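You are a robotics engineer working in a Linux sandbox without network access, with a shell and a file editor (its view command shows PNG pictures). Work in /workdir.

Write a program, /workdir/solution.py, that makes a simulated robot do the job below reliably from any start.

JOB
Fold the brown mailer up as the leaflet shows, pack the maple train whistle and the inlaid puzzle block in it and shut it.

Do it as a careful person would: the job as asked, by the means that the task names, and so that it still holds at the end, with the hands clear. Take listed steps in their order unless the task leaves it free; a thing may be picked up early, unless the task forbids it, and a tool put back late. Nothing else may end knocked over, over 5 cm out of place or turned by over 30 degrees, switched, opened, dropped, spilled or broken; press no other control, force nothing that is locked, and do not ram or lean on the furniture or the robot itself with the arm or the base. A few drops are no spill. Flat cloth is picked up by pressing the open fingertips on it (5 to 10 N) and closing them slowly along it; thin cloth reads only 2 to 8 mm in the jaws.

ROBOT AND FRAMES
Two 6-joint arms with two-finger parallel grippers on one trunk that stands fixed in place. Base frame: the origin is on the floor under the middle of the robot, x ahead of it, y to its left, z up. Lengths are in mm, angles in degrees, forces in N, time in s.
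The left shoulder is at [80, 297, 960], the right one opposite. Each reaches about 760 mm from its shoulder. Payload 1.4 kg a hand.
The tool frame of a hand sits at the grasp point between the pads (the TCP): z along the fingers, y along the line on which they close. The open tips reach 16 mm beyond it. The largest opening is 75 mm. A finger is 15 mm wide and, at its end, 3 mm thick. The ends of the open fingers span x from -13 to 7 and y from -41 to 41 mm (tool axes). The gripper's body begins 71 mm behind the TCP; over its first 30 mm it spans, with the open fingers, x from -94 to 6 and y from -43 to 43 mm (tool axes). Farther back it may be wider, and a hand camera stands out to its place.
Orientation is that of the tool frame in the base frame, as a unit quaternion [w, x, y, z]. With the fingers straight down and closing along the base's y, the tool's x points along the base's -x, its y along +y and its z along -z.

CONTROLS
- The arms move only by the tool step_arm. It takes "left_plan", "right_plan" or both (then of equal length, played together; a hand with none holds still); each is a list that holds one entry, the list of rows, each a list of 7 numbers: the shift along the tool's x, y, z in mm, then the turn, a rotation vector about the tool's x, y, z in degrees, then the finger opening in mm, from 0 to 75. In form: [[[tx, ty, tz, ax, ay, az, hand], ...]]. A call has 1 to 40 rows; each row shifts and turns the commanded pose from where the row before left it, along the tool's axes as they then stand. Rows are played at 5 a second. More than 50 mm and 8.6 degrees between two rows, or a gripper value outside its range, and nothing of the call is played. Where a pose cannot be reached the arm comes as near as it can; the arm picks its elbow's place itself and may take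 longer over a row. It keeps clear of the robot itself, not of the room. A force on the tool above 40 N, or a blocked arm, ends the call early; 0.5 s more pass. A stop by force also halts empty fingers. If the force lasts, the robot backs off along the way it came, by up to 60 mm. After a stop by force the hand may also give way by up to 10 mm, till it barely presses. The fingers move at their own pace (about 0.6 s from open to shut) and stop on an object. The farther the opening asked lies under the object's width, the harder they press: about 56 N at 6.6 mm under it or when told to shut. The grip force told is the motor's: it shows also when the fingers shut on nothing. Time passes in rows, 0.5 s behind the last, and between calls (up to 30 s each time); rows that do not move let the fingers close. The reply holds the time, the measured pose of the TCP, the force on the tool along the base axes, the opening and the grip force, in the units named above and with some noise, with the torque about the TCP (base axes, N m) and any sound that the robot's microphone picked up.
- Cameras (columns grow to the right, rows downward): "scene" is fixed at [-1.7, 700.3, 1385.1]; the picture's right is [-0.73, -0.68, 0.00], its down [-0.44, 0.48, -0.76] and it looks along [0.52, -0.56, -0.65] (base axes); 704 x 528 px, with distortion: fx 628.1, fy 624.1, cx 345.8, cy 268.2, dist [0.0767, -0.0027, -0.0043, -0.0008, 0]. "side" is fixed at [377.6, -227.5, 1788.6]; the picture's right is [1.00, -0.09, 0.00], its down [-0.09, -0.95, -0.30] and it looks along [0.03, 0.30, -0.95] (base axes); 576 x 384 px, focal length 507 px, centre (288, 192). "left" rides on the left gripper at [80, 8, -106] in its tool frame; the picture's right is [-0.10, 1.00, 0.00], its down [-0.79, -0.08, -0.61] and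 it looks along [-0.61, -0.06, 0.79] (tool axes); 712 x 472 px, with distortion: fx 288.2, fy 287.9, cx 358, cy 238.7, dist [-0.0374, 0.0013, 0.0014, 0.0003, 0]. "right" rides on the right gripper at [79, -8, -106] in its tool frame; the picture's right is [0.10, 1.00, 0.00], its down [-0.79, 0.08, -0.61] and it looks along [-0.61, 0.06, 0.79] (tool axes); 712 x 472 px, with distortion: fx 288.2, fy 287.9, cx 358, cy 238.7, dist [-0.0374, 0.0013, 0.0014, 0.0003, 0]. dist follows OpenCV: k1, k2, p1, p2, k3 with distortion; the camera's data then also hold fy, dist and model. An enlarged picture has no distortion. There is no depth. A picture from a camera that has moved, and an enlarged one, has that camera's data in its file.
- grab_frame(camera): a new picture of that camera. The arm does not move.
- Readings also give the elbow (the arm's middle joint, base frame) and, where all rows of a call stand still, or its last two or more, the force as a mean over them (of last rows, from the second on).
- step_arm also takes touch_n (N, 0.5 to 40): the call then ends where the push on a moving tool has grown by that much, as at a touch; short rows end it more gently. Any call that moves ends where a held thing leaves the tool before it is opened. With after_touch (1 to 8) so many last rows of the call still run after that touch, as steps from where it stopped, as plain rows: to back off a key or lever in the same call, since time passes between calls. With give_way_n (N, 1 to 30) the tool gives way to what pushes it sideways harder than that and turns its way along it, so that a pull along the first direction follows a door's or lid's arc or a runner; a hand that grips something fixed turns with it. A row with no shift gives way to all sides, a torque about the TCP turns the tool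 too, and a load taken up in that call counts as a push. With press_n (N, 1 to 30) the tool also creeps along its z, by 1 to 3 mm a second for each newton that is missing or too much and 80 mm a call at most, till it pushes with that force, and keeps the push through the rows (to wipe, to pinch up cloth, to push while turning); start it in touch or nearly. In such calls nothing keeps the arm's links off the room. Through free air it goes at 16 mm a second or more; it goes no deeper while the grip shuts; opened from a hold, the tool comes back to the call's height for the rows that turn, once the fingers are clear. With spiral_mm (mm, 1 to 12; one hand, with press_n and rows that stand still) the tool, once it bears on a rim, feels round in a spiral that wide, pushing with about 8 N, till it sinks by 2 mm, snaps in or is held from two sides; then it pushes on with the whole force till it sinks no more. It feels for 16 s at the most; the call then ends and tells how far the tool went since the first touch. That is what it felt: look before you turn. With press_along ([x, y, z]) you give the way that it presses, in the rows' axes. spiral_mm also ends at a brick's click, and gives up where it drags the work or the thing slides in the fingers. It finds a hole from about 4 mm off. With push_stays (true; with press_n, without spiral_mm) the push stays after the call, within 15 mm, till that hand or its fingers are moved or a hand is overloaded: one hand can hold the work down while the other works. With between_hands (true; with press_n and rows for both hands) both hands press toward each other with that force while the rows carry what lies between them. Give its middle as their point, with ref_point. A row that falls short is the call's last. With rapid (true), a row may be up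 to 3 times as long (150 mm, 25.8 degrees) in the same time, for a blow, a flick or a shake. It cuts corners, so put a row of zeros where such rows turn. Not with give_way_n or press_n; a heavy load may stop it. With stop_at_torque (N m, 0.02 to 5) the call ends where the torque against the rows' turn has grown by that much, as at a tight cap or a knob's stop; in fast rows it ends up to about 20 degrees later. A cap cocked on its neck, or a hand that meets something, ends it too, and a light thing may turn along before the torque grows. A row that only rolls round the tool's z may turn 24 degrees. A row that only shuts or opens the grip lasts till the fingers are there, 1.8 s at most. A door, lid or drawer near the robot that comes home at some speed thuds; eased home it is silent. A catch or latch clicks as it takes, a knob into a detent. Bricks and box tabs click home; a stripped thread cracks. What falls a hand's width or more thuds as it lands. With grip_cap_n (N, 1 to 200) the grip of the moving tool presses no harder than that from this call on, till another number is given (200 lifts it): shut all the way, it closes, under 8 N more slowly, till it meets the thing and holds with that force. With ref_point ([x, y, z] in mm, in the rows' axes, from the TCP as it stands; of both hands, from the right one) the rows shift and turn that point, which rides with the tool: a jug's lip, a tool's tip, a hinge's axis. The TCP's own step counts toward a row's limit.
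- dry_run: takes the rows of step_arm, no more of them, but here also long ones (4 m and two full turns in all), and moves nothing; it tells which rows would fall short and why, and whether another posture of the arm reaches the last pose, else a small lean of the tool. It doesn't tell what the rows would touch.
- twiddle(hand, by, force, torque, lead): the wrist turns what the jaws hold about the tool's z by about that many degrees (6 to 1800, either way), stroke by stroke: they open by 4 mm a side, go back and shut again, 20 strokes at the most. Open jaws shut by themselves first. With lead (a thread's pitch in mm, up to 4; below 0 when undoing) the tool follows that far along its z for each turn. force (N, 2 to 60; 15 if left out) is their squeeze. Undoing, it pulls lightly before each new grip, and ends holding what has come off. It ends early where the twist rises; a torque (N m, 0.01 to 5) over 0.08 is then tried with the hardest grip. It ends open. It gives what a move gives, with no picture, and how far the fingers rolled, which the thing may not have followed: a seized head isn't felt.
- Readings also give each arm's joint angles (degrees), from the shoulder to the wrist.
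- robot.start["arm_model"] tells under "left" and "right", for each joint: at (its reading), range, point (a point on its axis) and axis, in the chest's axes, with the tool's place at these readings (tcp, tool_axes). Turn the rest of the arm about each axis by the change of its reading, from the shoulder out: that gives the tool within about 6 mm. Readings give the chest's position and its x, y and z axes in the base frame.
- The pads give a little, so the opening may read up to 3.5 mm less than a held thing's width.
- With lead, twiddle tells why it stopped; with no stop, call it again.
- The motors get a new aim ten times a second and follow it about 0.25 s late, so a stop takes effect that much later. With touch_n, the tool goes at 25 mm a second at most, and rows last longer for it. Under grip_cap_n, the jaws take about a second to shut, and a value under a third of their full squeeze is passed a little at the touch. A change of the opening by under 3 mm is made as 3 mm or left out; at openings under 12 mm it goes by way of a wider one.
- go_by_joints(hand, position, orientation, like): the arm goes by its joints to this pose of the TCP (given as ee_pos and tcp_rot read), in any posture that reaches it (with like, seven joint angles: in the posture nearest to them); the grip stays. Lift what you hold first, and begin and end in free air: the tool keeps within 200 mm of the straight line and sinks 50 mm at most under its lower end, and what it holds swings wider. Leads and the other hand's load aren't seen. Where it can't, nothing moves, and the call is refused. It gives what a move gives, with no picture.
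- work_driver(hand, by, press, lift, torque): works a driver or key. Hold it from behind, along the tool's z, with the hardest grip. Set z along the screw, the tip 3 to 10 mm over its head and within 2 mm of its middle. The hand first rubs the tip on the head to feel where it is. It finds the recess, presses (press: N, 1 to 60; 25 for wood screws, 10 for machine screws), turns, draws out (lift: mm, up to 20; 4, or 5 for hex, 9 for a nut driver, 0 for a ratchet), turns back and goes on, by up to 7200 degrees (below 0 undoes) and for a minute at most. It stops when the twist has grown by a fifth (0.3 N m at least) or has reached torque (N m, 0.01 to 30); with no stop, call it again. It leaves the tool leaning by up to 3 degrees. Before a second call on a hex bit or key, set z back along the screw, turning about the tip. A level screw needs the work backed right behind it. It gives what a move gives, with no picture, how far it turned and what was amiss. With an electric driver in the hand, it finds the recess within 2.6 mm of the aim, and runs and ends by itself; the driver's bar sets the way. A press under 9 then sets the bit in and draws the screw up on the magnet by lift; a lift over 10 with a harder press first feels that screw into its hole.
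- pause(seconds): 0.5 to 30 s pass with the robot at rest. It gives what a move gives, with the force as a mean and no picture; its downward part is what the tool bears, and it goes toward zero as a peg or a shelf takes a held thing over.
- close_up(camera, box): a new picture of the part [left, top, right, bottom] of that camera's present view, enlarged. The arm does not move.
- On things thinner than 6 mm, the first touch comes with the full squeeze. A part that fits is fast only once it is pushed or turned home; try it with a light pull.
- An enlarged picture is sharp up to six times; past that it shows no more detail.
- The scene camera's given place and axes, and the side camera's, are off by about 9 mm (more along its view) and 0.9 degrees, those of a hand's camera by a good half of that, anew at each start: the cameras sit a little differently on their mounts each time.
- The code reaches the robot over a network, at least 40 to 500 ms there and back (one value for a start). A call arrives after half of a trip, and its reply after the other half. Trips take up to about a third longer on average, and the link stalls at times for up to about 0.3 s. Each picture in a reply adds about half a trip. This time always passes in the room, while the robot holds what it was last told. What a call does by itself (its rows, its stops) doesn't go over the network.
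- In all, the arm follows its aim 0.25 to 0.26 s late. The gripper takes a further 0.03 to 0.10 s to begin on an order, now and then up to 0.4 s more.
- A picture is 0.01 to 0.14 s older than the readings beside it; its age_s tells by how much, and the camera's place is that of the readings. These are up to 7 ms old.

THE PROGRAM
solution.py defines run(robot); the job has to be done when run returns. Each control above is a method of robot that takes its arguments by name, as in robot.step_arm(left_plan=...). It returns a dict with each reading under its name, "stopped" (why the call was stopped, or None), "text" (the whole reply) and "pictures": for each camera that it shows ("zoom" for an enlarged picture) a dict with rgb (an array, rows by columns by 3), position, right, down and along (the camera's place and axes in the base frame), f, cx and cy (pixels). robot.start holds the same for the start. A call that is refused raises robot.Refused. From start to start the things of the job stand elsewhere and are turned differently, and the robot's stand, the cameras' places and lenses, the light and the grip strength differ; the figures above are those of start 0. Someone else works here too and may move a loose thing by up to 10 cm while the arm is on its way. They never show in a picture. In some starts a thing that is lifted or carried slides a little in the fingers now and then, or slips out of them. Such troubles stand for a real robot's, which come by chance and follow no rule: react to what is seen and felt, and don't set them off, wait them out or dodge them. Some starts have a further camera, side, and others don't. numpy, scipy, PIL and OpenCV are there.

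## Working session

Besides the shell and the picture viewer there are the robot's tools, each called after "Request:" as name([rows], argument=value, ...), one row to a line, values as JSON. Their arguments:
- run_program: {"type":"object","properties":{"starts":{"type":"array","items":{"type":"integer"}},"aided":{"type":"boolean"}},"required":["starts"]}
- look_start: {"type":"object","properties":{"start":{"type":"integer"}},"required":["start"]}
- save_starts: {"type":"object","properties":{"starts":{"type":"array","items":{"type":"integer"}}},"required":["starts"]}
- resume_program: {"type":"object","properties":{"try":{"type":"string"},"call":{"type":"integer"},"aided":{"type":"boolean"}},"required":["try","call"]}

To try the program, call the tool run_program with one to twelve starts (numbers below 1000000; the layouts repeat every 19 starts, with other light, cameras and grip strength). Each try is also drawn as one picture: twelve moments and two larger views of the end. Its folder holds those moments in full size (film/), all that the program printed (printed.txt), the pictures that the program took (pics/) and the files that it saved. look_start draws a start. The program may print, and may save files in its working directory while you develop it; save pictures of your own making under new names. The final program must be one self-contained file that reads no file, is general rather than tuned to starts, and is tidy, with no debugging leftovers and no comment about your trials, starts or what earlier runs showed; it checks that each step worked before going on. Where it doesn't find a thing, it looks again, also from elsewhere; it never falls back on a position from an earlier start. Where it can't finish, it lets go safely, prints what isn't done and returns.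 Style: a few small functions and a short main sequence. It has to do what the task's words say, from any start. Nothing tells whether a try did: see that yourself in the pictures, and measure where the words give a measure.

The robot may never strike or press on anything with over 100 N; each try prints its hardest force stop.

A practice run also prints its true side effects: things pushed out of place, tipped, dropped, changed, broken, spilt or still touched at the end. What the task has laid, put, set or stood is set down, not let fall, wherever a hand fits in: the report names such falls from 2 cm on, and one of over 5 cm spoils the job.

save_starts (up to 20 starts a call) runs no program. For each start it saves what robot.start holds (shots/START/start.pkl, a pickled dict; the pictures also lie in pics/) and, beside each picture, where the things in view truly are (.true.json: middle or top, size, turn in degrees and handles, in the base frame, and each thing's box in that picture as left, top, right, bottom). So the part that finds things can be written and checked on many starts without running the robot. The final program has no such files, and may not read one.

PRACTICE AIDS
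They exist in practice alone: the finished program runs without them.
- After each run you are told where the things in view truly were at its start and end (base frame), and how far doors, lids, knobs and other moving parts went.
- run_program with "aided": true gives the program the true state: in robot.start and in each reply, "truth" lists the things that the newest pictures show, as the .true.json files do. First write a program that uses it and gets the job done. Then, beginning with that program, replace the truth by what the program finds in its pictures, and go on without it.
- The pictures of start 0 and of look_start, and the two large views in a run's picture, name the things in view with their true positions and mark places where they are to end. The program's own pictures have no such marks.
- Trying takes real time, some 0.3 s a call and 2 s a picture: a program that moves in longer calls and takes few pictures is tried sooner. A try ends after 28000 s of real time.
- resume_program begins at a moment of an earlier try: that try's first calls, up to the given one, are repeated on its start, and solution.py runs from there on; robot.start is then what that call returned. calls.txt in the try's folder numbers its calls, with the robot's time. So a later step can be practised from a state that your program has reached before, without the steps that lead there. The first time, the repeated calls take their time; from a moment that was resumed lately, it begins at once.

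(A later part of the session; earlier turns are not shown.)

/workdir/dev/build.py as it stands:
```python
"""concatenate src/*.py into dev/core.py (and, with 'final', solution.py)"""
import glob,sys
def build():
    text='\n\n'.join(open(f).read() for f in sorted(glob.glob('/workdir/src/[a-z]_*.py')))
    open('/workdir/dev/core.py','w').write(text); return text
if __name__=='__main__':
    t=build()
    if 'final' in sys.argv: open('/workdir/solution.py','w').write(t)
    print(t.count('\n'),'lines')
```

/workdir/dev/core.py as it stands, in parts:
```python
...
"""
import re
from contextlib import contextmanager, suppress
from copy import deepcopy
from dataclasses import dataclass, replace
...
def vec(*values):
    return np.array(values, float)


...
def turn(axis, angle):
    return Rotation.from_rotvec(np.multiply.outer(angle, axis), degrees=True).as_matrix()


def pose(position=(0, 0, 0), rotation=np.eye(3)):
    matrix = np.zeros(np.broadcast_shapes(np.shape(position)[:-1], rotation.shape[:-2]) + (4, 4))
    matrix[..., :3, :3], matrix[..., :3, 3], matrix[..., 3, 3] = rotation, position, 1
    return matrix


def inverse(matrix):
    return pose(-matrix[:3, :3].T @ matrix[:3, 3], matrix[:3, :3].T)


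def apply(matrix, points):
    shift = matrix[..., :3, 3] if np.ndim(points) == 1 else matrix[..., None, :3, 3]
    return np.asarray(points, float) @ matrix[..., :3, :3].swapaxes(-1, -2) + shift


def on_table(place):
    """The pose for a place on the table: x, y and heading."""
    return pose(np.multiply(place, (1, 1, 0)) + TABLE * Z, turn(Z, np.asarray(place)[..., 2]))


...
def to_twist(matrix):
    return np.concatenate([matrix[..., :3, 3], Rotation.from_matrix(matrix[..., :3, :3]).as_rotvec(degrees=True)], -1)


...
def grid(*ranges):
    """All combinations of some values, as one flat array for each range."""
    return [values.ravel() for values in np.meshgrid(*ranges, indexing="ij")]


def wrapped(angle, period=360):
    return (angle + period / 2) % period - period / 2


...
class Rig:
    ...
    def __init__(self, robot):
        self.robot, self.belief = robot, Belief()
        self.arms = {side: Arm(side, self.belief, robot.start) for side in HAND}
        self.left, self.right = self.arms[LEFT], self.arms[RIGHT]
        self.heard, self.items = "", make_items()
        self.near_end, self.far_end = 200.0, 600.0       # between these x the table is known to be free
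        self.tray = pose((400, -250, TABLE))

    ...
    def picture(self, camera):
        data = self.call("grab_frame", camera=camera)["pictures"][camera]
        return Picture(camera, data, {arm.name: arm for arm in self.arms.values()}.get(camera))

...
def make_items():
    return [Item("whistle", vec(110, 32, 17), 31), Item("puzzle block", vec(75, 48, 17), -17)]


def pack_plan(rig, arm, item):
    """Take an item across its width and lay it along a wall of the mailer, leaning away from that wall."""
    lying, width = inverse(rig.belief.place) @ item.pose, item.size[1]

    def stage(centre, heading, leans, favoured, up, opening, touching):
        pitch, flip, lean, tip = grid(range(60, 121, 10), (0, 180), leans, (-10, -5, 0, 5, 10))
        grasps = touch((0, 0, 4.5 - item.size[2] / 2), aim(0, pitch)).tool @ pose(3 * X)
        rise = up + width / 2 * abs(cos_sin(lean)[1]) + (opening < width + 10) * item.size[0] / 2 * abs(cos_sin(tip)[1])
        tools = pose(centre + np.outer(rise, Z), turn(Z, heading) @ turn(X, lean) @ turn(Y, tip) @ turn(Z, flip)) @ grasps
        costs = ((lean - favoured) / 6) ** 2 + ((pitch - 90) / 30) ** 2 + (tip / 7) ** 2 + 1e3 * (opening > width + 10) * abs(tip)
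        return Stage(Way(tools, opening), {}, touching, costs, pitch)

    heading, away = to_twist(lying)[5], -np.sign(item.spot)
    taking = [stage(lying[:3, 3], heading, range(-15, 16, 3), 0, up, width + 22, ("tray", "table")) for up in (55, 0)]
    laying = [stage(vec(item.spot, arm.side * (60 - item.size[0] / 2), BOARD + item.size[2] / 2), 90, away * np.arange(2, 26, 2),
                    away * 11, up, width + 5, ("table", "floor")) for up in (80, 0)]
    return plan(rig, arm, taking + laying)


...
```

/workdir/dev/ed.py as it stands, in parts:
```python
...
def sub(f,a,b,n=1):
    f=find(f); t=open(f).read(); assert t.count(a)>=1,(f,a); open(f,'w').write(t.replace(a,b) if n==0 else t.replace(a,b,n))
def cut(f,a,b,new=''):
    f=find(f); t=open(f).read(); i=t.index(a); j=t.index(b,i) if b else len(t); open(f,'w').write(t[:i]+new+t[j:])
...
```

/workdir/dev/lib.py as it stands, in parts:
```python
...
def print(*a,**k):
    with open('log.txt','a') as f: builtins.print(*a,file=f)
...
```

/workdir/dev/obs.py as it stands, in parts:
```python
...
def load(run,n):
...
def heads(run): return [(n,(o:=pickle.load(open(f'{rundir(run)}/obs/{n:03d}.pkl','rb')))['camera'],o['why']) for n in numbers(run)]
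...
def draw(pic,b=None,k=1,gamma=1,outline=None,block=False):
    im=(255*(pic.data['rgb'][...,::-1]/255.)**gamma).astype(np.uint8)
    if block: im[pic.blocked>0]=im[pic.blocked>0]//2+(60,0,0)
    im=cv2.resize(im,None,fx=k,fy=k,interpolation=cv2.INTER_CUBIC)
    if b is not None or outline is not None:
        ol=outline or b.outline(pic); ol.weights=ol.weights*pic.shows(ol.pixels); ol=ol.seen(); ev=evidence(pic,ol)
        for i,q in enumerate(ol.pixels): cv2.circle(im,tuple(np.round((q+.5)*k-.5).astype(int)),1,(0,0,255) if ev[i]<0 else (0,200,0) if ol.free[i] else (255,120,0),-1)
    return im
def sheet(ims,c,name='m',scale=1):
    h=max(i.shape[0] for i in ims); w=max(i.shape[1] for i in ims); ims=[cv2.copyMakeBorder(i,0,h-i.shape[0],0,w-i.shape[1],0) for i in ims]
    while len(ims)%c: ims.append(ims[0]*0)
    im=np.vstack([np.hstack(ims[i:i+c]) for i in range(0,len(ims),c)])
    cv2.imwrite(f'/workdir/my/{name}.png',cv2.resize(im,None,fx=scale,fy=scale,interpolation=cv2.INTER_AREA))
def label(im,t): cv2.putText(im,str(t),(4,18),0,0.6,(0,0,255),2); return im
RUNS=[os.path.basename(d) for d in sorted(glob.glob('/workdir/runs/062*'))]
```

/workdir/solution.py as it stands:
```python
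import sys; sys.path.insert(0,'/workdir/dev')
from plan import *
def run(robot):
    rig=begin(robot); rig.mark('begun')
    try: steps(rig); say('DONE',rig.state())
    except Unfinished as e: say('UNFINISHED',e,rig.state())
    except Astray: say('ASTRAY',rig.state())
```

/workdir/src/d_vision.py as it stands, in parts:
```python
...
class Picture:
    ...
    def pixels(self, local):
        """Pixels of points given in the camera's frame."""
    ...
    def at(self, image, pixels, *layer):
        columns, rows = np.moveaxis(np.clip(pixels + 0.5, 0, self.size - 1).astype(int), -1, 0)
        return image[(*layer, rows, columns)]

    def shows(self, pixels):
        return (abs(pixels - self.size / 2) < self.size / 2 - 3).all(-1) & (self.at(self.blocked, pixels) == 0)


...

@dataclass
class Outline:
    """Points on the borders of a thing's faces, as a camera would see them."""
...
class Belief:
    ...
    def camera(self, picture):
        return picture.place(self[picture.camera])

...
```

```bash
cd /workdir; cat src/h_sides.py src/j_lid.py
```

```text
# ---------------------------------------------------------------- ears and side walls

# Points on the edges of the shut fingers.
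STYLUS = np.array([(x, y * np.interp(z, (-60, -13, 0, 16), (26, 7, 4.5, 2.3)), z) for z in range(16, -70, -4)
                   for x in np.linspace(np.interp(z, (-52, -40, 16), (-90, -58, -4)), 8, 4) for y in (-1, 1)])


def hold_plan(rig, arm):
    """Pinch the front wall from above, near the arm's own end and leaning away from the other."""
    lean, flip, along = grid(range(-10, 56, 5), (1, -1), (40, 50, 60))
    grasps = grasps_at(-105, arm.side * along, -between(-X, arm.side * Y, lean), flip)
    body = apply(panel_pose("front", {"front": 90}) @ grasps, BODY_BALLS[:, :3])
    crowding = np.exp(-(arm.side * body[..., 1] - BODY_BALLS[:, 3]).min(1) / 25)
    return plan(rig, arm, grip_stages(rig, "front", grasps, [{"front": 87}], crowding))


def take_hold(rig, arm):
    if rig.other(arm).holds:
        let_go(rig, rig.other(arm))
        park(rig, rig.other(arm))
        raise Astray
    held, = pinch(rig, hold_plan(rig, arm))
    rig.move({arm: [replace(held, push=(0, 0, -4))]})
    rig.belief.expect({"front": 87}, 4)


def hold(rig, arm):
    insist(rig, "the front wall cannot be held", lambda: arm.holds, take_hold, arm)


def set_ear(rig, arm, wall):
    """Pinch a folded ear from above and bring it, and its wall, square."""
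    ear = ear_of(wall, arm.side)
    slant, flip = grid(range(0, 61, 5), (1, -1))
    grasps = grasps_at(OUTWARD[wall] * 99, arm.side * 130, -between(OUTWARD[wall] * X, arm.side * Y, slant), flip)
    stages = grip_stages(rig, ear, grasps, [{}, {wall: 92, ear: 90}, {wall: 86, ear: 90}])
    _, beyond, square = pinch(rig, plan(rig, arm, stages))
    rig.move({arm: [beyond]}, pace=6, rest=8)
    rig.st("beyond", arm)
    rig.move({arm: [square]}, pace=3)
    let_go(rig, arm)
    rig.belief.expect({wall: 84, ear: 90}, 4)


def stylus_stage(name, angles, spot, outward, tilts, slants, back=0, push=1.5):
    """The shut fingers' tip on the underside of a panel, at a spot of the flat blank.

    The hand is tilted off the panel's face, and slanted from a direction along it toward the panel's far edge."""
    tilt, slant, roll = grid(tilts, slants, range(-180, 180, 15))
    far = np.cross(PANELS[name].axis, Z)
    fingers = -between(between(outward, -far, slant), -Z, tilt)
    rotation = axes_from(fingers, Z) @ turn(Z, roll)
    points = vec(*spot, 0) + (STYLUS - FINGERTIP) @ rotation.swapaxes(1, 2)
    proud = np.where(outside_by(name, points) < 0, points[..., 2], 0).max(1)
    ways = touch(vec(*spot, 0) - proud[:, None] * Z - back * fingers, rotation, push=push * Z)
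    return Stage(ways.within(panel_pose(name, angles)), angles, (name,), (proud / 10) ** 2)


def ear_plan(rig, arm, wall):
    ear, angles = ear_of(wall, arm.side), rig.belief.angles

    def stage(bend, **more):
        return stylus_stage(ear, {**angles, ear: bend}, (OUTWARD[wall] * 87, arm.side * 133), OUTWARD[wall] * X,
                            (-30, -15, 0, 15, 30, 45), (-20, 0, 20, 35, 50), **more)

    start = angles[ear] - 18
    return plan(rig, arm, [stage(start, back=55, push=0), stage(start, push=0),
                           *map(stage, np.linspace(start + 25, 152, 7)), stage(75, push=0), stage(70, back=55, push=0)])


def fold_ear(rig, arm, wall):
    hold(rig, rig.other(arm))
    found = ear_plan(rig, arm, wall)
    log("ear", np.round(found.spares), found.cost)
    _, *ways, loose, clear = approach(rig, found)
    rig.move({arm: ways}, pace=12)
    rig.call("pause", seconds=20)
    rig.st("swept", arm)
    rig.move({arm: [*ways[-2:-4:-1], loose, clear]}, pace=15)
    rig.belief.expect({ear_of(wall, arm.side): 86})


def fold_ears(rig):
    for arm in (rig.right, rig.left):
        for wall in OUTWARD:
            ear = ear_of(wall, arm.side)
            insist(rig, f"the {ear} does not stay in", lambda: rig.belief[ear] > 72, fold_ear, arm, wall)


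SPRUNG = 25             # a side flap that stands higher than this has been folded before


def flap_of(side):
    return [f"{HAND[side]} {part}" for part in ("outer", "inner", "rim")]


def side_plan(rig, arm):
    """The shut fingers lift a side flap and bend it over; opening, they then roll it down round the ears."""
    side, (pitch, along) = arm.side, grid(range(45, 91, 5), range(-35, 11, 5))

    def stage(y, z, lean, opening, folds, press=0):
        tips = np.column_stack([along, 0 * along + side * y, 0 * along + z])
        ways = touch(tips, turn(X, -side * lean) @ aim(0, pitch), opening, -side, (0, 0, -press))
        touching = ("table", "floor", *flap_of(side), ear_of("front", side), ear_of("back", side))
        return Stage(ways, dict(zip(flap_of(side), folds)), touching, (along / 40) ** 2 + ((pitch - 90) / 80) ** 2)

    now = [rig.belief[name] for name in flap_of(side)[:2]]
    if now[0] > SPRUNG:
        stages = []
        for rise, radius, lean in zip(np.r_[now[0] - vec(12, 12), np.linspace(now[0] - 10, 86, 7)], (110, 75, *[48] * 7),
                                      (50, 50, *np.linspace(50, 27, 7))):
            tip = vec(98, 0) + radius * vec(*cos_sin(rise)) - 64 * vec(*cos_sin(-lean))
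            stages.append(stage(*tip, lean, 62, (max(rise, now[0]), *now[1:])))
    else:
        stages = [stage(y, z, 50, 0, (0, 0)) for y, z in ((255, 30), (238, 13), (208, 13))]
        for rise in (25, 45, 65, 85):
            stages.append(stage(*(vec(98, 0) + 104 * vec(*cos_sin(rise))), np.interp(rise, (25, 85), (50, 28)), 0, (rise, 0)))
    for dip in (-60, -35, -10, 15, 35, 52, 66)[len(stages) - 7:]:
        y, z = vec(92, 63) - np.interp(dip, (-10, 66), (42, 59)) * vec(*cos_sin(dip))
        lean = np.interp(dip, (0, 60), (25, 0))
        stages.append(stage(y, z, lean, (102 - y) / cos_sin(lean)[0], (90, 45 + dip / 2), 2 * (dip > -20)))
    return plan(rig, arm, [*stages, *(stage(*values, (90, 90)) for values in (
        (94, 8, 0, 0), (94, 10, -10, 0), (80, 10, 0, 28), (80, 85, 0, 28)))])


def latch(rig, arm, shut):
    """With the rolled-down wall squeezed between the fingers, lean the hand inward till the tabs click into their slots."""
    centre, rig.heard = apply(shut.tool, FINGERTIP) * (1, 0, 0) + (0, arm.side * 94.5, 10), ""

    def way(lean, press):
        return touch(centre, turn(X, arm.side * lean) @ shut.tool[:3, :3], push=(0, 0, -press)).within(rig.belief.place)

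    room = Room(rig, arm, touching=("table", *PANELS))
    for lean, press in ((0, 8), (4, 10), (8, 12), (12, 14), (16, 16), (20, 16), (24, 16)):
        log("latch room", round(room.spare(way(lean, press))))
        if "click" in rig.heard or room.spare(way(lean, press)) < 0 or not rig.move({arm: [way(lean, press)]}, 6, 3, again=0):
            break
        rig.st(f"lean {lean}", arm)
    rig.move({arm: [way(0, 4)]}, pace=6)
    return "click" in rig.heard


def slide(rig, holder, target):
    """Take the mailer to a place with the hand that holds its front wall."""
    held = holder.way.within(inverse(rig.belief.place))
    stops = np.linspace(rig.belief["place"], target, 5)[1:]
    rig.move({holder: [replace(held.within(on_table(stop)), push=(0, 0, -1)) for stop in stops]}, pace=6)
    rig.move({holder: [held.within(on_table(target))]}, rest=3)
    rig.belief.reset("place", target, (8, 8, 4))
    survey(rig)


def fold_side(rig, arm):
    """Tip the mailer so that the fingers get under a side flap, then roll the flap up, over and down."""
    side, holder, flap = arm.side, rig.other(arm), flap_of(arm.side)
    hold(rig, holder)
    target = clear_place(rig, *{LEFT: (385, 195, 0), RIGHT: (365, 170, 20)}[side])
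    if not is_at(rig, target):
        slide(rig, holder, target)
    flat = rig.belief[flap[0]] <= SPRUNG
    if flat and (rig.belief["back"] < 83 or abs(rig.belief[ear_of("back", side)] - 90) > 5):
        set_ear(rig, arm, "back")
    found, held = side_plan(rig, arm), holder.way
    log("side", np.round(found.spares), found.cost)
    *ways, _, loose, clear = approach(rig, found)
    pivot = rig.belief.place @ pose((0, -side * (100 if rig.belief[flap_of(-side)[0]] > 60 else 150), 0))
    if flat:
        tipped = held.within(pivot @ pose(rotation=turn(X, side * 9.5)) @ inverse(pivot))
        rig.move({holder: [replace(tipped, push=(0, 0, 0))]}, pace=4)
    rig.move({arm: ways[1:3]}, pace=10)
    rig.st("under", arm)
    rig.move({arm: [ways[3]], holder: [held]}, pace=6)
    rig.move({arm: ways[4:10]}, pace=10)
    rig.st("over", arm)
    rig.move({arm: ways[10:]}, pace=6, rest=4)
    rig.st("shut", arm, holder)
    rig.mark(f"squeezed {arm.name}")
    if arm.width > 5:
        rig.belief.expect({**dict(zip(flap, (90, 90))), "front": 88, "back": 88}, 7)
        latch(rig, arm, found.ways[-4])
    rig.move({arm: [loose, clear]}, pace=10)
    rig.st("out", arm)


def rim_plan(rig, arm):
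    """Both fingertips press on the rim of a side wall, which drives its tabs home."""
    heading, pitch, tilt = grid((90, -90), (80, 85, 90, 95, 100), range(0, 21, 5))
    rotation = turn(Y, -tilt) @ aim(heading, pitch)

    def stage(height, press):
        ways = touch(vec(0, arm.side * 93.5, height) + 3 * rotation[:, :, 0], rotation, 50, 0, (0, 0, -press))
        touching = (*flap_of(arm.side), *(ear_of(wall, arm.side) for wall in OUTWARD))
        return Stage(ways, {}, touching, ((pitch - 90) / 10) ** 2 + (tilt / 5) ** 2, np.arange(len(tilt)))

    return plan(rig, arm, [stage(85, 0), stage(64, 0), *(stage(63, press) for press in (5, 10, 15, 21, 12, 0)), stage(90, 0)])


def press_rim(rig, arm):
    found = rim_plan(rig, arm)
    log("rim", np.round(found.spares), found.cost)
    _, *ways = approach(rig, found)
    for way in ways:
        rig.move({arm: [way]}, pace=6, rest=3)
        rig.st("rim", arm)
    rig.belief.expect(dict.fromkeys(flap_of(arm.side)[:2], 90), 7)


def fold_sides(rig):
    for arm in (rig.left, rig.right):
        outer, inner, _ = flap_of(arm.side)
        insist(rig, f"the {arm.name} side wall does not stay folded",
               lambda: rig.belief[outer] > 82 and rig.belief[inner] > 84, fold_side, arm, tries=3)
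        rig.mark(f"side {arm.name}")
    let_go(rig, rig.left)
    survey(rig)
    move_to(rig, 380, 65, -30)
    rig.mark("turned")
    for arm in rig.arms.values():
        press_rim(rig, arm)
        park(rig, arm)
    survey(rig)
# ---------------------------------------------------------------- the lid

TUCKED = 116.0          # here the tuck meets the wings; folded no farther, it springs back against the front wall


def crease_frame(name, angles):
    """A frame on a panel's crease that rides with its parent: x toward the unfolded panel, z the way that it folds."""
    panel = PANELS[name]
    return panel_pose(panel.parent, angles) @ pose(panel.hinge, axes_from(Z, np.cross(Z, panel.axis)))


def bend_plan(rig, arm, name, farthest):
    """Pinch a flap of the lid and bend it over."""
    slant, flip = grid(range(10, 81, 10), (1, -1))
    outward, along = (X, arm.side * Y) if name == "tuck" else (arm.side * Y, X)
    spot = vec(268, arm.side * 66) if name == "tuck" else vec(198, arm.side * 123)
    grasps = grasps_at(*spot, -between(outward, along, slant), flip)
    return plan(rig, arm, grip_stages(rig, name, grasps, [{name: fold} for fold in np.linspace(rig.belief[name], farthest, 7)]))


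def bend(rig, arm, name, farthest):
    ways = pinch(rig, bend_plan(rig, arm, name, farthest))
    rig.move({arm: ways[1:]}, pace=12)
    rig.st("bend", arm, rig.other(arm))
    rig.call("pause", seconds=25)
    rig.move({arm: ways[-2:-4:-1]}, pace=12)
    let_go(rig, arm)
    rig.belief.expect({name: springs_back_to(farthest) + 7})


def rolling_stages(rig, name, tilt, flip, along, radius, moment, farthest):
    """One fingertip bends a flap of the lid on over, while the other comes round behind the lid."""
    fingers = -between(X, Y, tilt)
    rotation, crease = axes_from(fingers, flip[:, None] * np.cross(Z, fingers)), crease_frame(name, rig.belief.angles)
    start = rig.belief[name]

    def stage(fold, opening, back=0, press=0):
        outward = between(-Z, X, fold)
        tips = radius * between(X, Z, fold) + 2 * outward + np.outer(along, Y) - back * fingers
        ways = touch(tips, rotation, opening, flip, -press * outward).within(crease)
        touching = (name, "lid") if fold > 100 else (name,)
        return Stage(ways, {name: np.clip(fold, start, 175)}, touching, (tilt / 60) ** 2, np.arange(len(tilt)))

    def span(fold):
        return radius * cos_sin(max(fold, 90))[1] + np.interp(fold, (90, 150, 175), (12, 6, -2))

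    bending = [stage(fold, span(fold), 0, moment / radius * (fold < 150)) for fold in np.linspace(start + 10, farthest, 7)]
    return [stage(start - 25, 32, 45), stage(start - 25, 32), *bending]


def roll(rig, arm, ways):
    """Go through the waypoints that roll a flap over, with the other hand braced against them."""
    holder = rig.other(arm)
    held = holder.way
    for way in ways:
        braced = replace(held, push=-way.push, at=apply(inverse(held.tool) @ way.tool, FINGERTIP))
        rig.move({arm: [way], holder: [braced]}, pace=10)
    rig.st("roll", arm, holder)


def flatten_plan(rig, arm):
    tilt, flip, along = grid(range(-40, 41, 10), (1, -1), -arm.side * vec(178, 190))
    return plan(rig, arm, rolling_stages(rig, f"{arm.name} wing", tilt, flip, along, 32, 110, 176))


def flatten(rig, arm):
    """Fold a wing flat onto the lid and keep both squeezed."""
    found = flatten_plan(rig, arm)
    log("flatten", np.round(found.spares), found.cost)
    roll(rig, arm, approach(rig, found)[1:])
    rig.call("pause", seconds=25)
    rig.belief.expect({f"{arm.name} wing": 172}, 3)


def unroll(rig, arm):
    """Open the fingers that squeeze a wing, so that it springs back clear of them."""
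    held = Way(arm.tool, 0)
    inward = np.sign(held.tool[:3, 1] @ (rig.belief.place @ panel_pose("lid", rig.belief.angles))[:3, 2]) * held.tool[:3, 1]
    for opening, shift in ((25, 3), (50, 14), (75, 26)):
        rig.move({arm: [replace(held.shifted(shift * inward), opening=opening)]}, pace=6, rest=2)
    rig.move({arm: [arm.way.shifted(-back * held.tool[:3, 2]) for back in (35, 70)]}, pace=8)
    rig.belief.expect({f"{arm.name} wing": 104})
    rig.st("unrolled", arm)


def back_up(rig, arm):
    """Set the shut fingers behind the back wall, so that the mailer cannot slide away from the other hand."""
    def stage(back):
        return stylus_stage("back", rig.belief.angles, (84, arm.side * 15), arm.side * Y, (10, 20, 30, 40), (25, 35, 45, 55), back, 0)

    found = plan(rig, arm, [stage(50), stage(0)])
    log("back up", np.round(found.spares), found.cost)
    near, there = (way.within(rig.belief.place) for way in found.ways)
    travel(rig, arm, near)
    rig.settle(arm)
    rig.move({arm: [there]}, pace=8)
    return near


def close_plan(rig, arm):
    """The fingers roll the tuck over and ride on its corner with the lid, till it is inside the front wall."""
    tilt, flip, along = grid(range(-30, 31, 10), (1, -1), (-25, 0, 25))

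    def stage(lid, lag, opening, tip, finger, press, prop=0, up=0):
        fingers = -between(X, Y, tilt) @ turn(Y, lag).T
        rotation = axes_from(fingers, flip[:, None] * np.cross(turn(Y, lag) @ Z, fingers))
        angles = {**rig.belief.angles, "lid": lid, "tuck": 100}
        ways = touch(tip + np.outer(along, Y), rotation, opening, finger * flip, (-prop, 0, press))
        ways = ways.within(pose(up * Z) @ crease_frame("tuck", angles))
        return Stage(ways, angles, ("tuck", "lid"), (along / 40) ** 2, np.arange(len(tilt)))

    on_tuck, on_lid = 38 * between(X, Z, TUCKED) + 2 * between(-Z, X, TUCKED), vec(-36, 0, -1.5)
    lids = np.linspace(rig.belief["lid"], 70, 8)
    riding = [stage(lid, lag, 36.5 / cos_sin(lag)[0] - 2, on_tuck, 1, 2, np.interp(lid, (0, 60), (4, 3)))
              for lid, lag in zip(lids, np.interp(lids, (0, 30, 70), (0, 22, 42)))]
    return plan(rig, arm, [*rolling_stages(rig, "tuck", tilt, flip, along, 38, 210, TUCKED), *riding,
                           stage(72, 66, 50, on_lid, -1, 2), stage(78, 78, 50, on_lid, -1, 3),
                           stage(90, 90, 50, on_lid, -1, 12), stage(90, 90, 50, on_lid, -1, 0, up=60)])


def close_lid(rig, arm):
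    found, holder = close_plan(rig, arm), rig.other(arm)
    log("close", np.round(found.spares), found.cost)
    ways = approach(rig, found)
    roll(rig, arm, ways[1:9])
    rig.move({arm: [replace(arm.way, opening=0)]}, rest=6, grip_cap_n=7)
    ways[9:17] = [replace(way, opening=0) for way in ways[9:17]]
    rig.move({arm: [ways[9]], holder: [replace(holder.way, push=(0, 0, 0))]}, pace=8)
    rig.st("vee", arm, holder)
    unroll(rig, holder)
    away = back_up(rig, holder)
    for way in ways[10:]:
        rig.move({arm: [way]}, pace=8, rest=2)
        rig.st("close", arm, holder)
    rig.move({holder: [away]}, pace=15)
    rig.belief.expect({"lid": 90, "tuck": 90}, 5)


def shut_lid(rig):
    first, second = rig.right, rig.left
    pinch(rig, clamp_plan(rig, first))
    survey(rig)
    bend(rig, second, f"{second.name} wing", 120)
    survey(rig)
    flatten(rig, second)
    let_go(rig, first, back=85)
    survey(rig)
    bend(rig, first, f"{first.name} wing", 120)
    survey(rig)
    bend(rig, first, "tuck", 82)
    survey(rig)
    flatten(rig, first)
    unroll(rig, second)
    survey(rig)
    rig.mark("wings")
    close_lid(rig, second)
    survey(rig)
```

```bash
cd /workdir/dev; cat obs.py t43.py t47.py t48.py ed.py; ls ../runs | tail -15; ls ../shots/3; ls ../shots/3/pics
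```

```text
"""recorded pictures with their truth"""
from plan import *
import types
@cache
def rundir(run): return glob.glob(f'/workdir/runs/{run}*')[0]
@cache
def files(d):
    ns=sorted(int(f[:-4]) for f in os.listdir(d+'/obs')); fs=sorted((f for f in glob.glob(d+'/pics/*.png') if not os.path.basename(f).startswith('000')),key=lambda f:int(os.path.basename(f).split('_')[0]))
    assert len(fs)>=len(ns),(len(fs),len(ns))
    return dict(zip(ns,fs[-len(ns):]))
def modern(old):
    if 'shake' not in old.slots: return old
    b=Belief(); i=np.concatenate([old.slots[k] for k in b.slots]); j=np.concatenate([b.slots[k][:len(old.slots[k])] for k in b.slots])
    b.mean[j]=old.mean[i]; b.covariance[np.ix_(j,j)]=old.covariance[np.ix_(i,i)]; return b
def raw(run,n):
    o=pickle.load(open(f'{rundir(run)}/obs/{n:03d}.pkl','rb')); o['belief']=modern(o['belief']); T=o['truth']
    o['angles']=tied({TRUE[k]:t['now'] for k,t in T.items() if k in TRUE})
    m=T['brown mailer']; o['place']=vec(*m['centre'][:2],wrapped(m['yaw']+90,180)); return o
def load(run,n):
    o=raw(run,n); cam=o['camera']; data=dict(o['data']); data['rgb']=cv2.imread(files(rundir(run))[n])[...,::-1].copy()
    b=o['belief']; arms={}
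    for side in HAND:
        a=arms[HAND[side]]=Arm.__new__(Arm); a.side,a.name,a.belief,a.reading,a.width,a.load=side,HAND[side],b,o['reading'][side],o['width'][side],np.zeros((0,4)); a.joints=solve_joints(side,a.reading)
    p=o['pic']=Picture(cam,data,arms.get(cam)); o['arms']=arms
    for a in arms.values():
        if a.name!=cam:
            c,r=arm_balls(a,a.joints,a.width); p.block(apply(inverse(b.camera(p)),c),r)
    return o
def numbers(run): return sorted(int(f[:-4]) for f in os.listdir(rundir(run)+'/obs'))
@cache
def heads(run): return [(n,(o:=pickle.load(open(f'{rundir(run)}/obs/{n:03d}.pkl','rb')))['camera'],o['why']) for n in numbers(run)]
def truthful(o):
    b=copy.deepcopy(o['belief']); b.reset('place',o['place'],.5)
    for k,v in o['angles'].items(): b.reset(k,v,.3)
    return b
def draw(pic,b=None,k=1,gamma=1,outline=None,block=False):
    im=(255*(pic.data['rgb'][...,::-1]/255.)**gamma).astype(np.uint8)
    if block: im[pic.blocked>0]=im[pic.blocked>0]//2+(60,0,0)
    im=cv2.resize(im,None,fx=k,fy=k,interpolation=cv2.INTER_CUBIC)
    if b is not None or outline is not None:
        ol=outline or b.outline(pic); ol.weights=ol.weights*pic.shows(ol.pixels); ol=ol.seen(); ev=evidence(pic,ol)
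        for i,q in enumerate(ol.pixels): cv2.circle(im,tuple(np.round((q+.5)*k-.5).astype(int)),1,(0,0,255) if ev[i]<0 else (0,200,0) if ol.free[i] else (255,120,0),-1)
    return im
def sheet(ims,c,name='m',scale=1):
    h=max(i.shape[0] for i in ims); w=max(i.shape[1] for i in ims); ims=[cv2.copyMakeBorder(i,0,h-i.shape[0],0,w-i.shape[1],0) for i in ims]
    while len(ims)%c: ims.append(ims[0]*0)
    im=np.vstack([np.hstack(ims[i:i+c]) for i in range(0,len(ims),c)])
    cv2.imwrite(f'/workdir/my/{name}.png',cv2.resize(im,None,fx=scale,fy=scale,interpolation=cv2.INTER_AREA))
def label(im,t): cv2.putText(im,str(t),(4,18),0,0.6,(0,0,255),2); return im
RUNS=[os.path.basename(d) for d in sorted(glob.glob('/workdir/runs/062*'))]
"""replay surveys: single step from the recorded belief, camera errors chained"""
from obs import *
def groups(R):
    out=[];cur=[]
    for n,c,w in heads(R):
        if w=='survey': cur.append(n)
        elif w=='study': out.append(cur+[n]); cur=[]
    return out
def errs(b,o,g,lim=6):
    e=b['place']-o['place']-g; d={SHORT[k]:f"{b[k]:.0f}/{o['angles'][k]:.0f}±{b.doubt(k):.0f}" for k in HINGES if abs(b[k]-o['angles'][k])>lim}
    return e,d
def slacken(b,o):
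    closed=all(b[k]>80 and b.doubt(k)<1 for k in('left inner','right inner'))
    for k in HINGES:
        if not closed or k in('lid','tuck') or 'wing' in k: b.loosen(k,2)
    if b['lid']>80: b.loosen('lid',15); b.loosen('tuck',15)
def replay(R,only=None):
    o=load(R,[n for n,c,w in heads(R) if c=='scene'][0]); cams=deepcopy(o['belief']); gauge=cams['place']-o['place']
    g=deepcopy(cams); g.seek([o['pic']],24,4,4); g.refine([o['pic']],cams,12); cams=g; E=[]; t0=time.time()
    for ns in groups(R):
        os_=[load(R,n) for n in ns]; b=os_[0]['belief']; pics=[o['pic'] for o in os_]
        i=np.concatenate([b.slots[k] for k in('left','right','scene')]); j=np.setdiff1d(np.arange(len(b.mean)),i)
        b.mean[i]=cams.mean[i]; b.covariance[np.ix_(i,i)]=cams.covariance[np.ix_(i,i)]; b.covariance[np.ix_(i,j)]=0; b.covariance[np.ix_(j,i)]=0
        b.reset('place',b['place'],(5,5,2))
        for p in pics: b.reset(p.camera,np.zeros(6),SHAKE)
        slacken(b,os_[-1])
        g,f,s=b.attempt(pics,20,8,4); wide=''
        if f<0.45*s:
            g2,f2,s2=b.attempt(pics,112,32,8); wide=f'wide {f/s:.2f}>{f2/s2:.2f}'
            if f2>f: g,f,s=g2,f2,s2
        e,d=errs(g,os_[-1],gauge); E.append((*e,f/s))
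        if only and ns[-1] in only: sheet([label(draw(o['pic'],g,1.3,.8)[:520,100:820],o['n']) for o in os_],3,f'm{only.index(ns[-1])}')
        if d or wide or abs(e).max()>4: print(' ',ns[-1],e,f'{f/s:.2f}',wide,*[f'{k}={v}' for k,v in d.items()])
        if f>0.45*s: cams=g
    E=np.array(E); print(R,'mean',E.mean(0),'sd',E.std(0),f'fit {E[:,3].min():.2f} {E[:,3].mean():.2f} {(time.time()-t0)/len(E):.1f}s',flush=True)
if __name__=='__main__':
    if len(sys.argv)>2 and sys.argv[2].isdigit(): replay(sys.argv[1],list(map(int,sys.argv[2:])))
    else:
        for R in sys.argv[1:] or RUNS: replay(R)
"""glances: support and correction at the fingertip"""
from t43 import *
R=sys.argv[1]; o=load(R,[n for n,c,w in heads(R) if c=='scene'][0]); gauge=o['belief']['place']-o['place']; D=[]; out=[]
for n,c,w in heads(R):
    if w!='glance': continue
    o=load(R,n); b=o['belief']; p=o['pic']; b.reset('place',o['place']+gauge,(1,1,.4))
    for k,v in o['angles'].items(): b.reset(k,v,1.5)
    b.reset(c,np.zeros(6),SHAKE); b.loosen(c,np.r_[[.05,.1,.1,.2,.2,.2],np.zeros(15)])
    g=deepcopy(b); g.refine([p],b,8); f,s=g.support([p]); f0,_=b.support([p])
    tip=lambda x:apply(inverse(x.place)@true_pose(p.side,p.joints,x[c]),FINGERTIP)
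    d=tip(g)-tip(b); D.append(d); e=max(abs(g[k]-b[k]) for k in HINGES)
    if abs(d).max()>3.5 or f<.35*s or s<40 or e>5: out.append(f'{n}{c[0]} {d} {f0:.0f}>{f:.0f}/{s:.0f} h{e:.0f}')
print(R,np.mean(D,0),np.std(D,0),len(D),' | '.join(out))
from obs import *
ims=[]
def itempose(o,k):
    t=o['truth'][k]; return pose(vec(*t['centre']),turn(Z,t['yaw']))
if __name__=='__main__':
  for R in RUNS:
    H=heads(R); pick=[n for n,c,w in H if w=='begin'][1:2]+[n for n,c,w in H if w=='spot'][:1]+[n for n,c,w in H if w=='lay_down'][-1:]
    if len(pick)<3: continue
    pick.append([n for n,c,w in H if n>pick[-1]][0]); s=R[9:]
    for n in pick:
        o=load(R,n); p=o['pic']; b=o['belief']; back=inverse(b.camera(p)); lev=np.median(p.bright[(abs(p.warmth)<.06)&(p.bright>110)]); s+=' |'
        for k,L,W in(('maple train whistle',110,32),('inlaid puzzle block',75,48)):
            x,y=grid(np.linspace(-.4,.4,15)*L,np.linspace(-.3,.3,7)*W); q=p.pixels(apply(back@itempose(o,k),np.column_stack([x,y,0*x+8.5])))
            s+=' (%d %d %d)'%tuple(100*np.median(p.at(m,q)) for m in(p.warmth,p.tint,p.bright/lev))
        if R[9:] in('38','44','50'): ims.append(label(draw(p),f'{R[9:]}:{n}'))
    print(s)
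  sheet(ims,4,'m',.67)
import os; os.chdir('/workdir')
def sub(f,a,b,n=1):
    f=find(f); t=open(f).read(); assert t.count(a)>=1,(f,a); open(f,'w').write(t.replace(a,b) if n==0 else t.replace(a,b,n))
def cut(f,a,b,new=''):
    f=find(f); t=open(f).read(); i=t.index(a); j=t.index(b,i) if b else len(t); open(f,'w').write(t[:i]+new+t[j:])
def find(f):
    import glob
    return f if '/' in f else glob.glob(f'src/{f}_*.py')[0]
061_start29
061_start34
061_start37
062_start38
062_start41
062_start43
062_start44
062_start45
062_start46
062_start48
062_start50
062_start51
062_start53
062_start55
062_start56
pics
start.pkl
000_left.json
000_left.png
000_left.true.json
000_right.json
000_right.png
000_right.true.json
000_scene.json
000_scene.png
000_scene.true.json
000_side.json
000_side.png
000_side.true.json
```

View /workdir/start0/pics/000_scene.png

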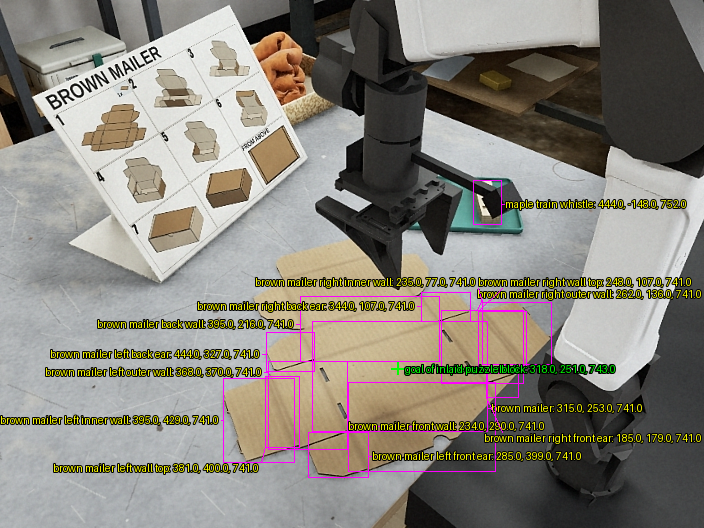

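```bash
cd /workdir/dev; python3 build.py; python3 t48.py
```

```text
1733 lines
38 | (16 3 124) (39 -1 70) | (20 3 126) (44 -3 65) | (34 4 112) (37 -3 60) | (33 4 103) (42 -3 57)
41 | (13 3 122) (44 -3 75) | (23 4 102) (41 -3 74) | (36 5 105) (47 -4 59) | (36 5 92) (45 -4 54)
44 | (8 2 117) (27 -1 73) | (14 3 116) (42 -3 71) | (33 4 100) (1 0 56) | (34 4 80) (50 5 57)
45 | (20 3 80) (35 -4 72) | (29 4 99) (39 -4 66) | (33 5 129) (44 -3 59) | (32 4 107) (44 -4 52)
48 | (3 0 113) (42 -2 81) | (11 3 112) (43 -3 75) | (24 4 136) (41 -4 73) | (27 5 102) (49 -3 57)
50 | (19 2 112) (35 -3 55) | (22 2 103) (39 -3 61) | (29 3 117) (36 -3 58) | (31 4 103) (43 -3 48)
51 | (15 2 126) (43 -2 65) | (23 4 105) (43 -1 48) | (36 5 103) (50 -3 53) | (34 5 93) (41 -3 53)
53 | (12 2 122) (39 -2 80) | (20 3 113) (46 -3 77) | (22 4 121) (43 -3 68) | (23 4 104) (49 -3 58)
55 | (11 2 126) (44 0 75) | (24 4 109) (49 -2 71) | (33 4 109) (44 -3 54) | (34 6 96) (52 -2 50)
56 | (16 2 117) (37 -3 67) | (25 4 109) (45 -3 67) | (31 4 113) (40 -3 62) | (36 5 98) (47 -3 50)
```

View /workdir/my/m.png

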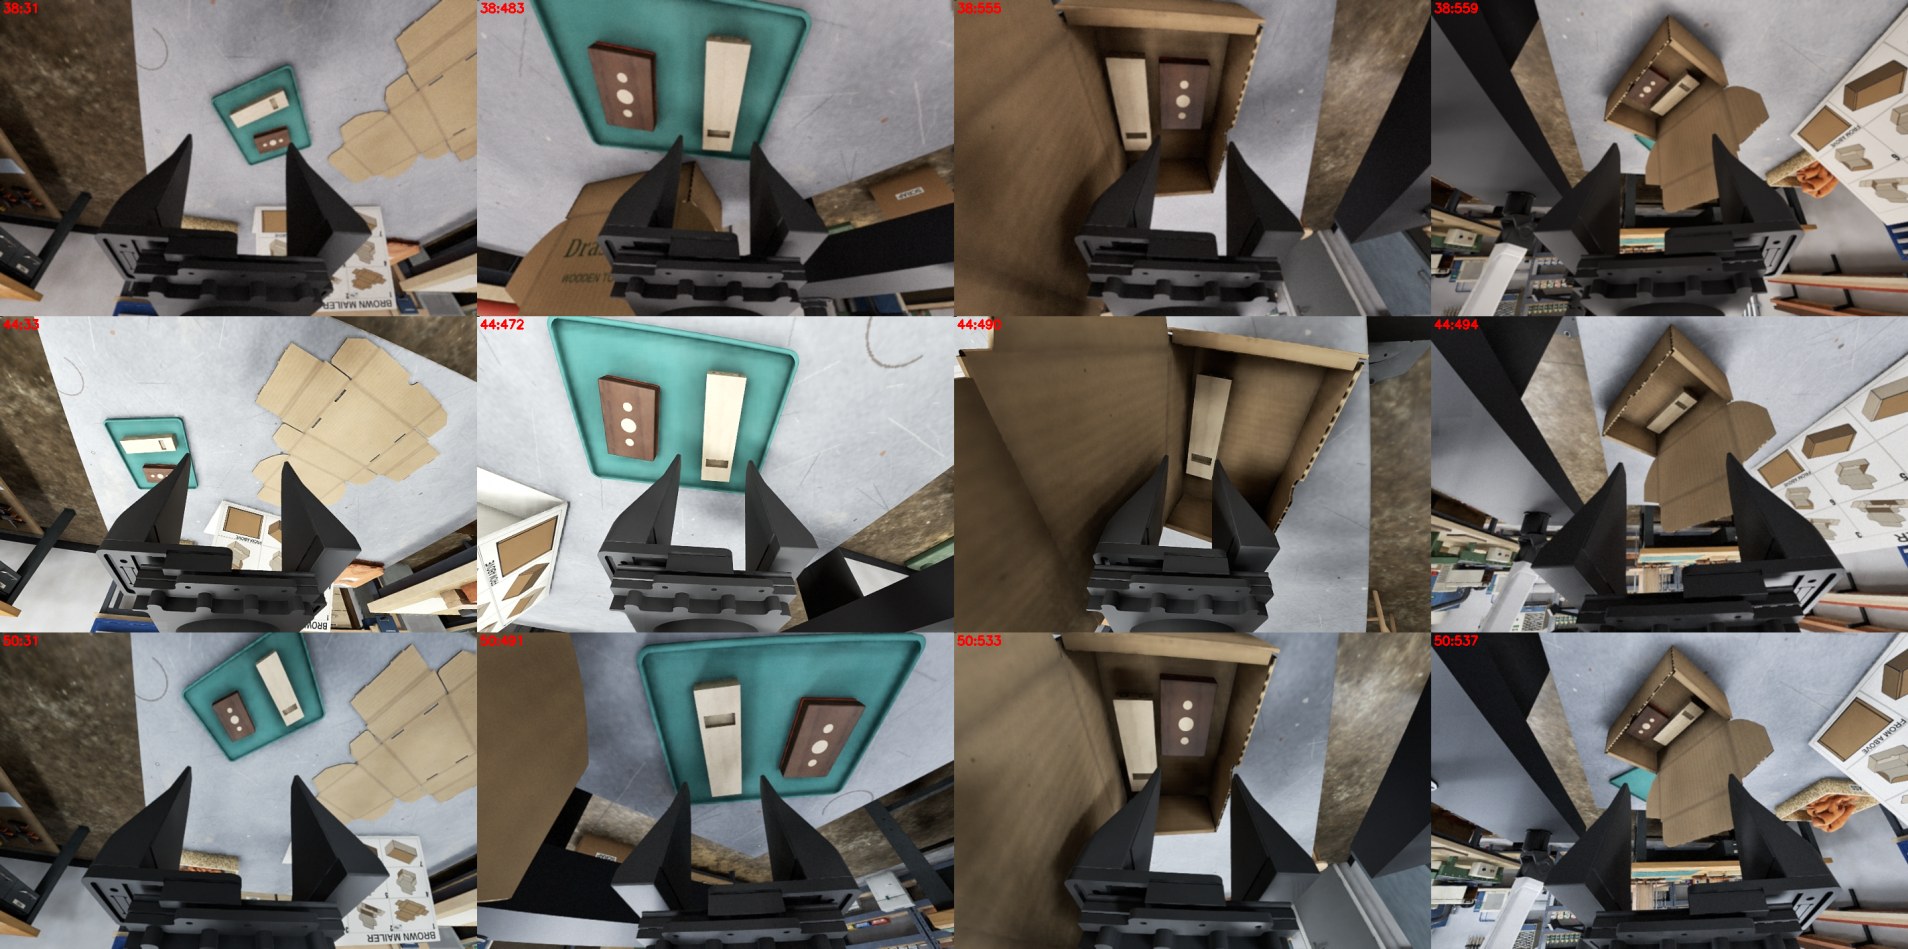

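```bash
cd /workdir; cp -r src src_ctx10; cd dev; cat > /tmp/e1.py <<'EOF'
from ed import *
open('src/d_vision.py','a').write('''

# ---------------------------------------------------------------- the tray and the things to pack

@dataclass
class Thing:
    """A rectangular thing that lies flat."""
    name: str
    size: np.ndarray
    rim: float                 # how far above its middle its outline shows
    shade: Callable            # gives for a picture a layer that is higher on the thing than round it
    spot: float = 0            # where it is to go, along the mailer's x
    pose: np.ndarray = None

    def locate(self, picture, camera, near, reach, enough=0.6):
        """Look for the outline round a point of the table; takes note of its place if enough of it shows."""
        shade, place, swing = self.shade(picture), vec(*near[:2], 0), 90
        along, end = grid((-0.4, -0.15, 0.15, 0.4), (-1, 1))
        outward = np.vstack([np.outer(end, X), np.outer(end, Y)])
        border = (outward / 2 + np.vstack([np.outer(along, Y), np.outer(along, X)])) * self.size + (LYING + self.rim) * Z
        for step in (self.size[0] / 25 + 1.5, 2, 0.7):
            shifts = np.arange(-reach, reach + 0.1, step)
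            places = place + np.column_stack(grid(shifts, shifts, np.arange(-swing, swing, 120 * step / self.size[0])))
            frames = np.float32(inverse(camera) @ on_table(places))
            inner, outer = (picture.pixels(apply(frames, border + way * max(step, 2.5) * outward)) for way in (-1, 1))
            contrast = np.tanh(picture.at(shade, inner) - picture.at(shade, outer))
            scores = (contrast * picture.shows(inner) * picture.shows(outer)).mean(1)
            place, reach, swing = places[scores.argmax()], 2 * step, 240 * step / self.size[0]
        self.score = scores.max()
        if scores.max() > enough:
            self.pose = on_table(place) @ pose(LYING * Z)
        return scores.max() > enough


def make_things():
    return (Thing("tray", vec(200, 160, 22), -3, lambda picture: 3 * np.clip(picture.tint - picture.warmth, 0, 1)),
            Thing("whistle", vec(110, 32, 17), 8.5, lambda picture: 5 * np.log(picture.bright) + 2 * np.minimum(picture.warmth, 0.2), 31),
            Thing("puzzle block", vec(75, 48, 17), 0,
                  lambda picture: 5 * np.clip(np.minimum(picture.warmth, 0.35) - 5 * picture.tint, 0, 0.5), -17))
''')
sub('d','''# ---------------------------------------------------------------- the tray and the things to pack
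''','''# ---------------------------------------------------------------- the tray and the things to pack

LYING = 11.0                   # the height of a thing's middle above the table

''')
sub('a','import re\n','import re\nfrom collections.abc import Callable\n')
cut('i','@dataclass\nclass Item','def pack_plan','')
sub('e','self.heard, self.items = "", make_items()','self.heard, (self.tray, *self.items) = "", make_things()')
EOF
python3 - < /tmp/e1.py; python3 build.py
cat > t49.py <<'EOF'
"""things: located against truth"""
from obs import *
NAMES={'whistle':'maple train whistle','puzzle block':'inlaid puzzle block'}
for R in sys.argv[1:] or RUNS:
    H=heads(R); o=load(R,[n for n,c,w in H if c=='scene'][0]); gauge=o['belief']['place']-o['place']; s=R[9:]; t0=time.time(); k=0
    for n,c,w in H:
        if w not in('begin','spot','lay_down') or c=='scene': continue
        o=load(R,n); p=o['pic']; cam=o['belief'].camera(p); tray,*items=make_things(); s+=f'\n  {n} {w[:4]}'
        if w=='begin':
            tray.locate(p,cam,(430,-230),250,0); s+=f' tray {tray.score:.2f} {tray.pose[:2,3]} {to_twist(tray.pose)[5]:.0f}'
        for it in items:
            t=o['truth'][NAMES[it.name]]; it.locate(p,cam,vec(*t['centre'][:2])+(23,-31),110,0); k+=1
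            s+=f" | {it.score:.2f} {it.pose[:2,3]-t['centre'][:2]-gauge[:2]} {wrapped(to_twist(it.pose)[5]-t['yaw'],180):.0f}"
    print(s,f'{(time.time()-t0)/k:.1f}s',flush=True)
EOF
python3 t49.py 062_start38 062_start44 062_start48 062_start50 062_start45
```

```text
1764 lines
38
  31 begi tray 0.78 [ 473.  -127.3] 40 | 1.00 [-3.9 -7.6] 1 | 0.77 [-6.  -8.9] 3
  33 begi tray 0.72 [ 471.7 -132.8] 40 | 0.99 [ -5.2 -12.9] 2 | 0.63 [ -9.4 -14.6] 15
  483 spot | 0.62 [37.4 15.3] -89 | 0.97 [-3.5 -0.4] 1
  499 lay_ | 1.00 [ 2.7 -4.4] 0 | 0.31 [79.3 33.8] 59
  515 spot | 0.51 [  80.7 -128.4] 66 | 0.95 [-2.2  0.9] 1
  537 spot | 0.47 [ 133.8 -140.8] -34 | 0.87 [-2.2  1.6] 3
  555 lay_ | 0.82 [-77.5  -4.3] -5 | 0.75 [-3.5 -4.4] 4 0.2sTraceback (most recent call last):
  File "/workdir/dev/t49.py", line 13, in <module>
    s+=f" | {it.score:.2f} {it.pose[:2,3]-t['centre'][:2]-gauge[:2]} {wrapped(to_twist(it.pose)[5]-t['yaw'],180):.0f}"
                            ~~~~~~~^^^^^^
TypeError: 'NoneType' object is not subscriptable
```

```bash
cd /workdir/dev; cat > t50.py <<'EOF'
from obs import *
NAMES={'whistle':'maple train whistle','puzzle block':'inlaid puzzle block'}
ims=[]
for a in sys.argv[1:]:
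    r,n,k=a.split(':'); o=load('062_start'+r,int(n)); p=o['pic']; cam=o['belief'].camera(p); it=make_things()[int(k)]
    t=o['truth'][NAMES[it.name]]; it.locate(p,cam,vec(*t['centre'][:2])+(23,-31),110,-1); im=draw(p,block=True)
    sh=it.shade(p); sh=cv2.cvtColor(np.uint8(np.clip((sh-np.percentile(sh,99.5))*40+255,0,255)),cv2.COLOR_GRAY2BGR)
    for P,col in((it.pose,(0,0,255)),(pose(vec(*t['centre']),turn(Z,t['yaw'])),(0,255,0))):
        q=p.pixels(apply(inverse(cam)@P,np.array([(1,1,0),(1,-1,0),(-1,-1,0),(-1,1,0)])*it.size/2+it.rim*Z)); cv2.polylines(im,[np.int32(q)],True,col,1)
    ims+=[label(im,f'{a} {it.score:.2f}'),sh]
sheet(ims,4,'m',.65)
EOF
python3 t50.py 38:483:1 38:555:1 38:33:2 38:555:2
```

```text
(no output)
```

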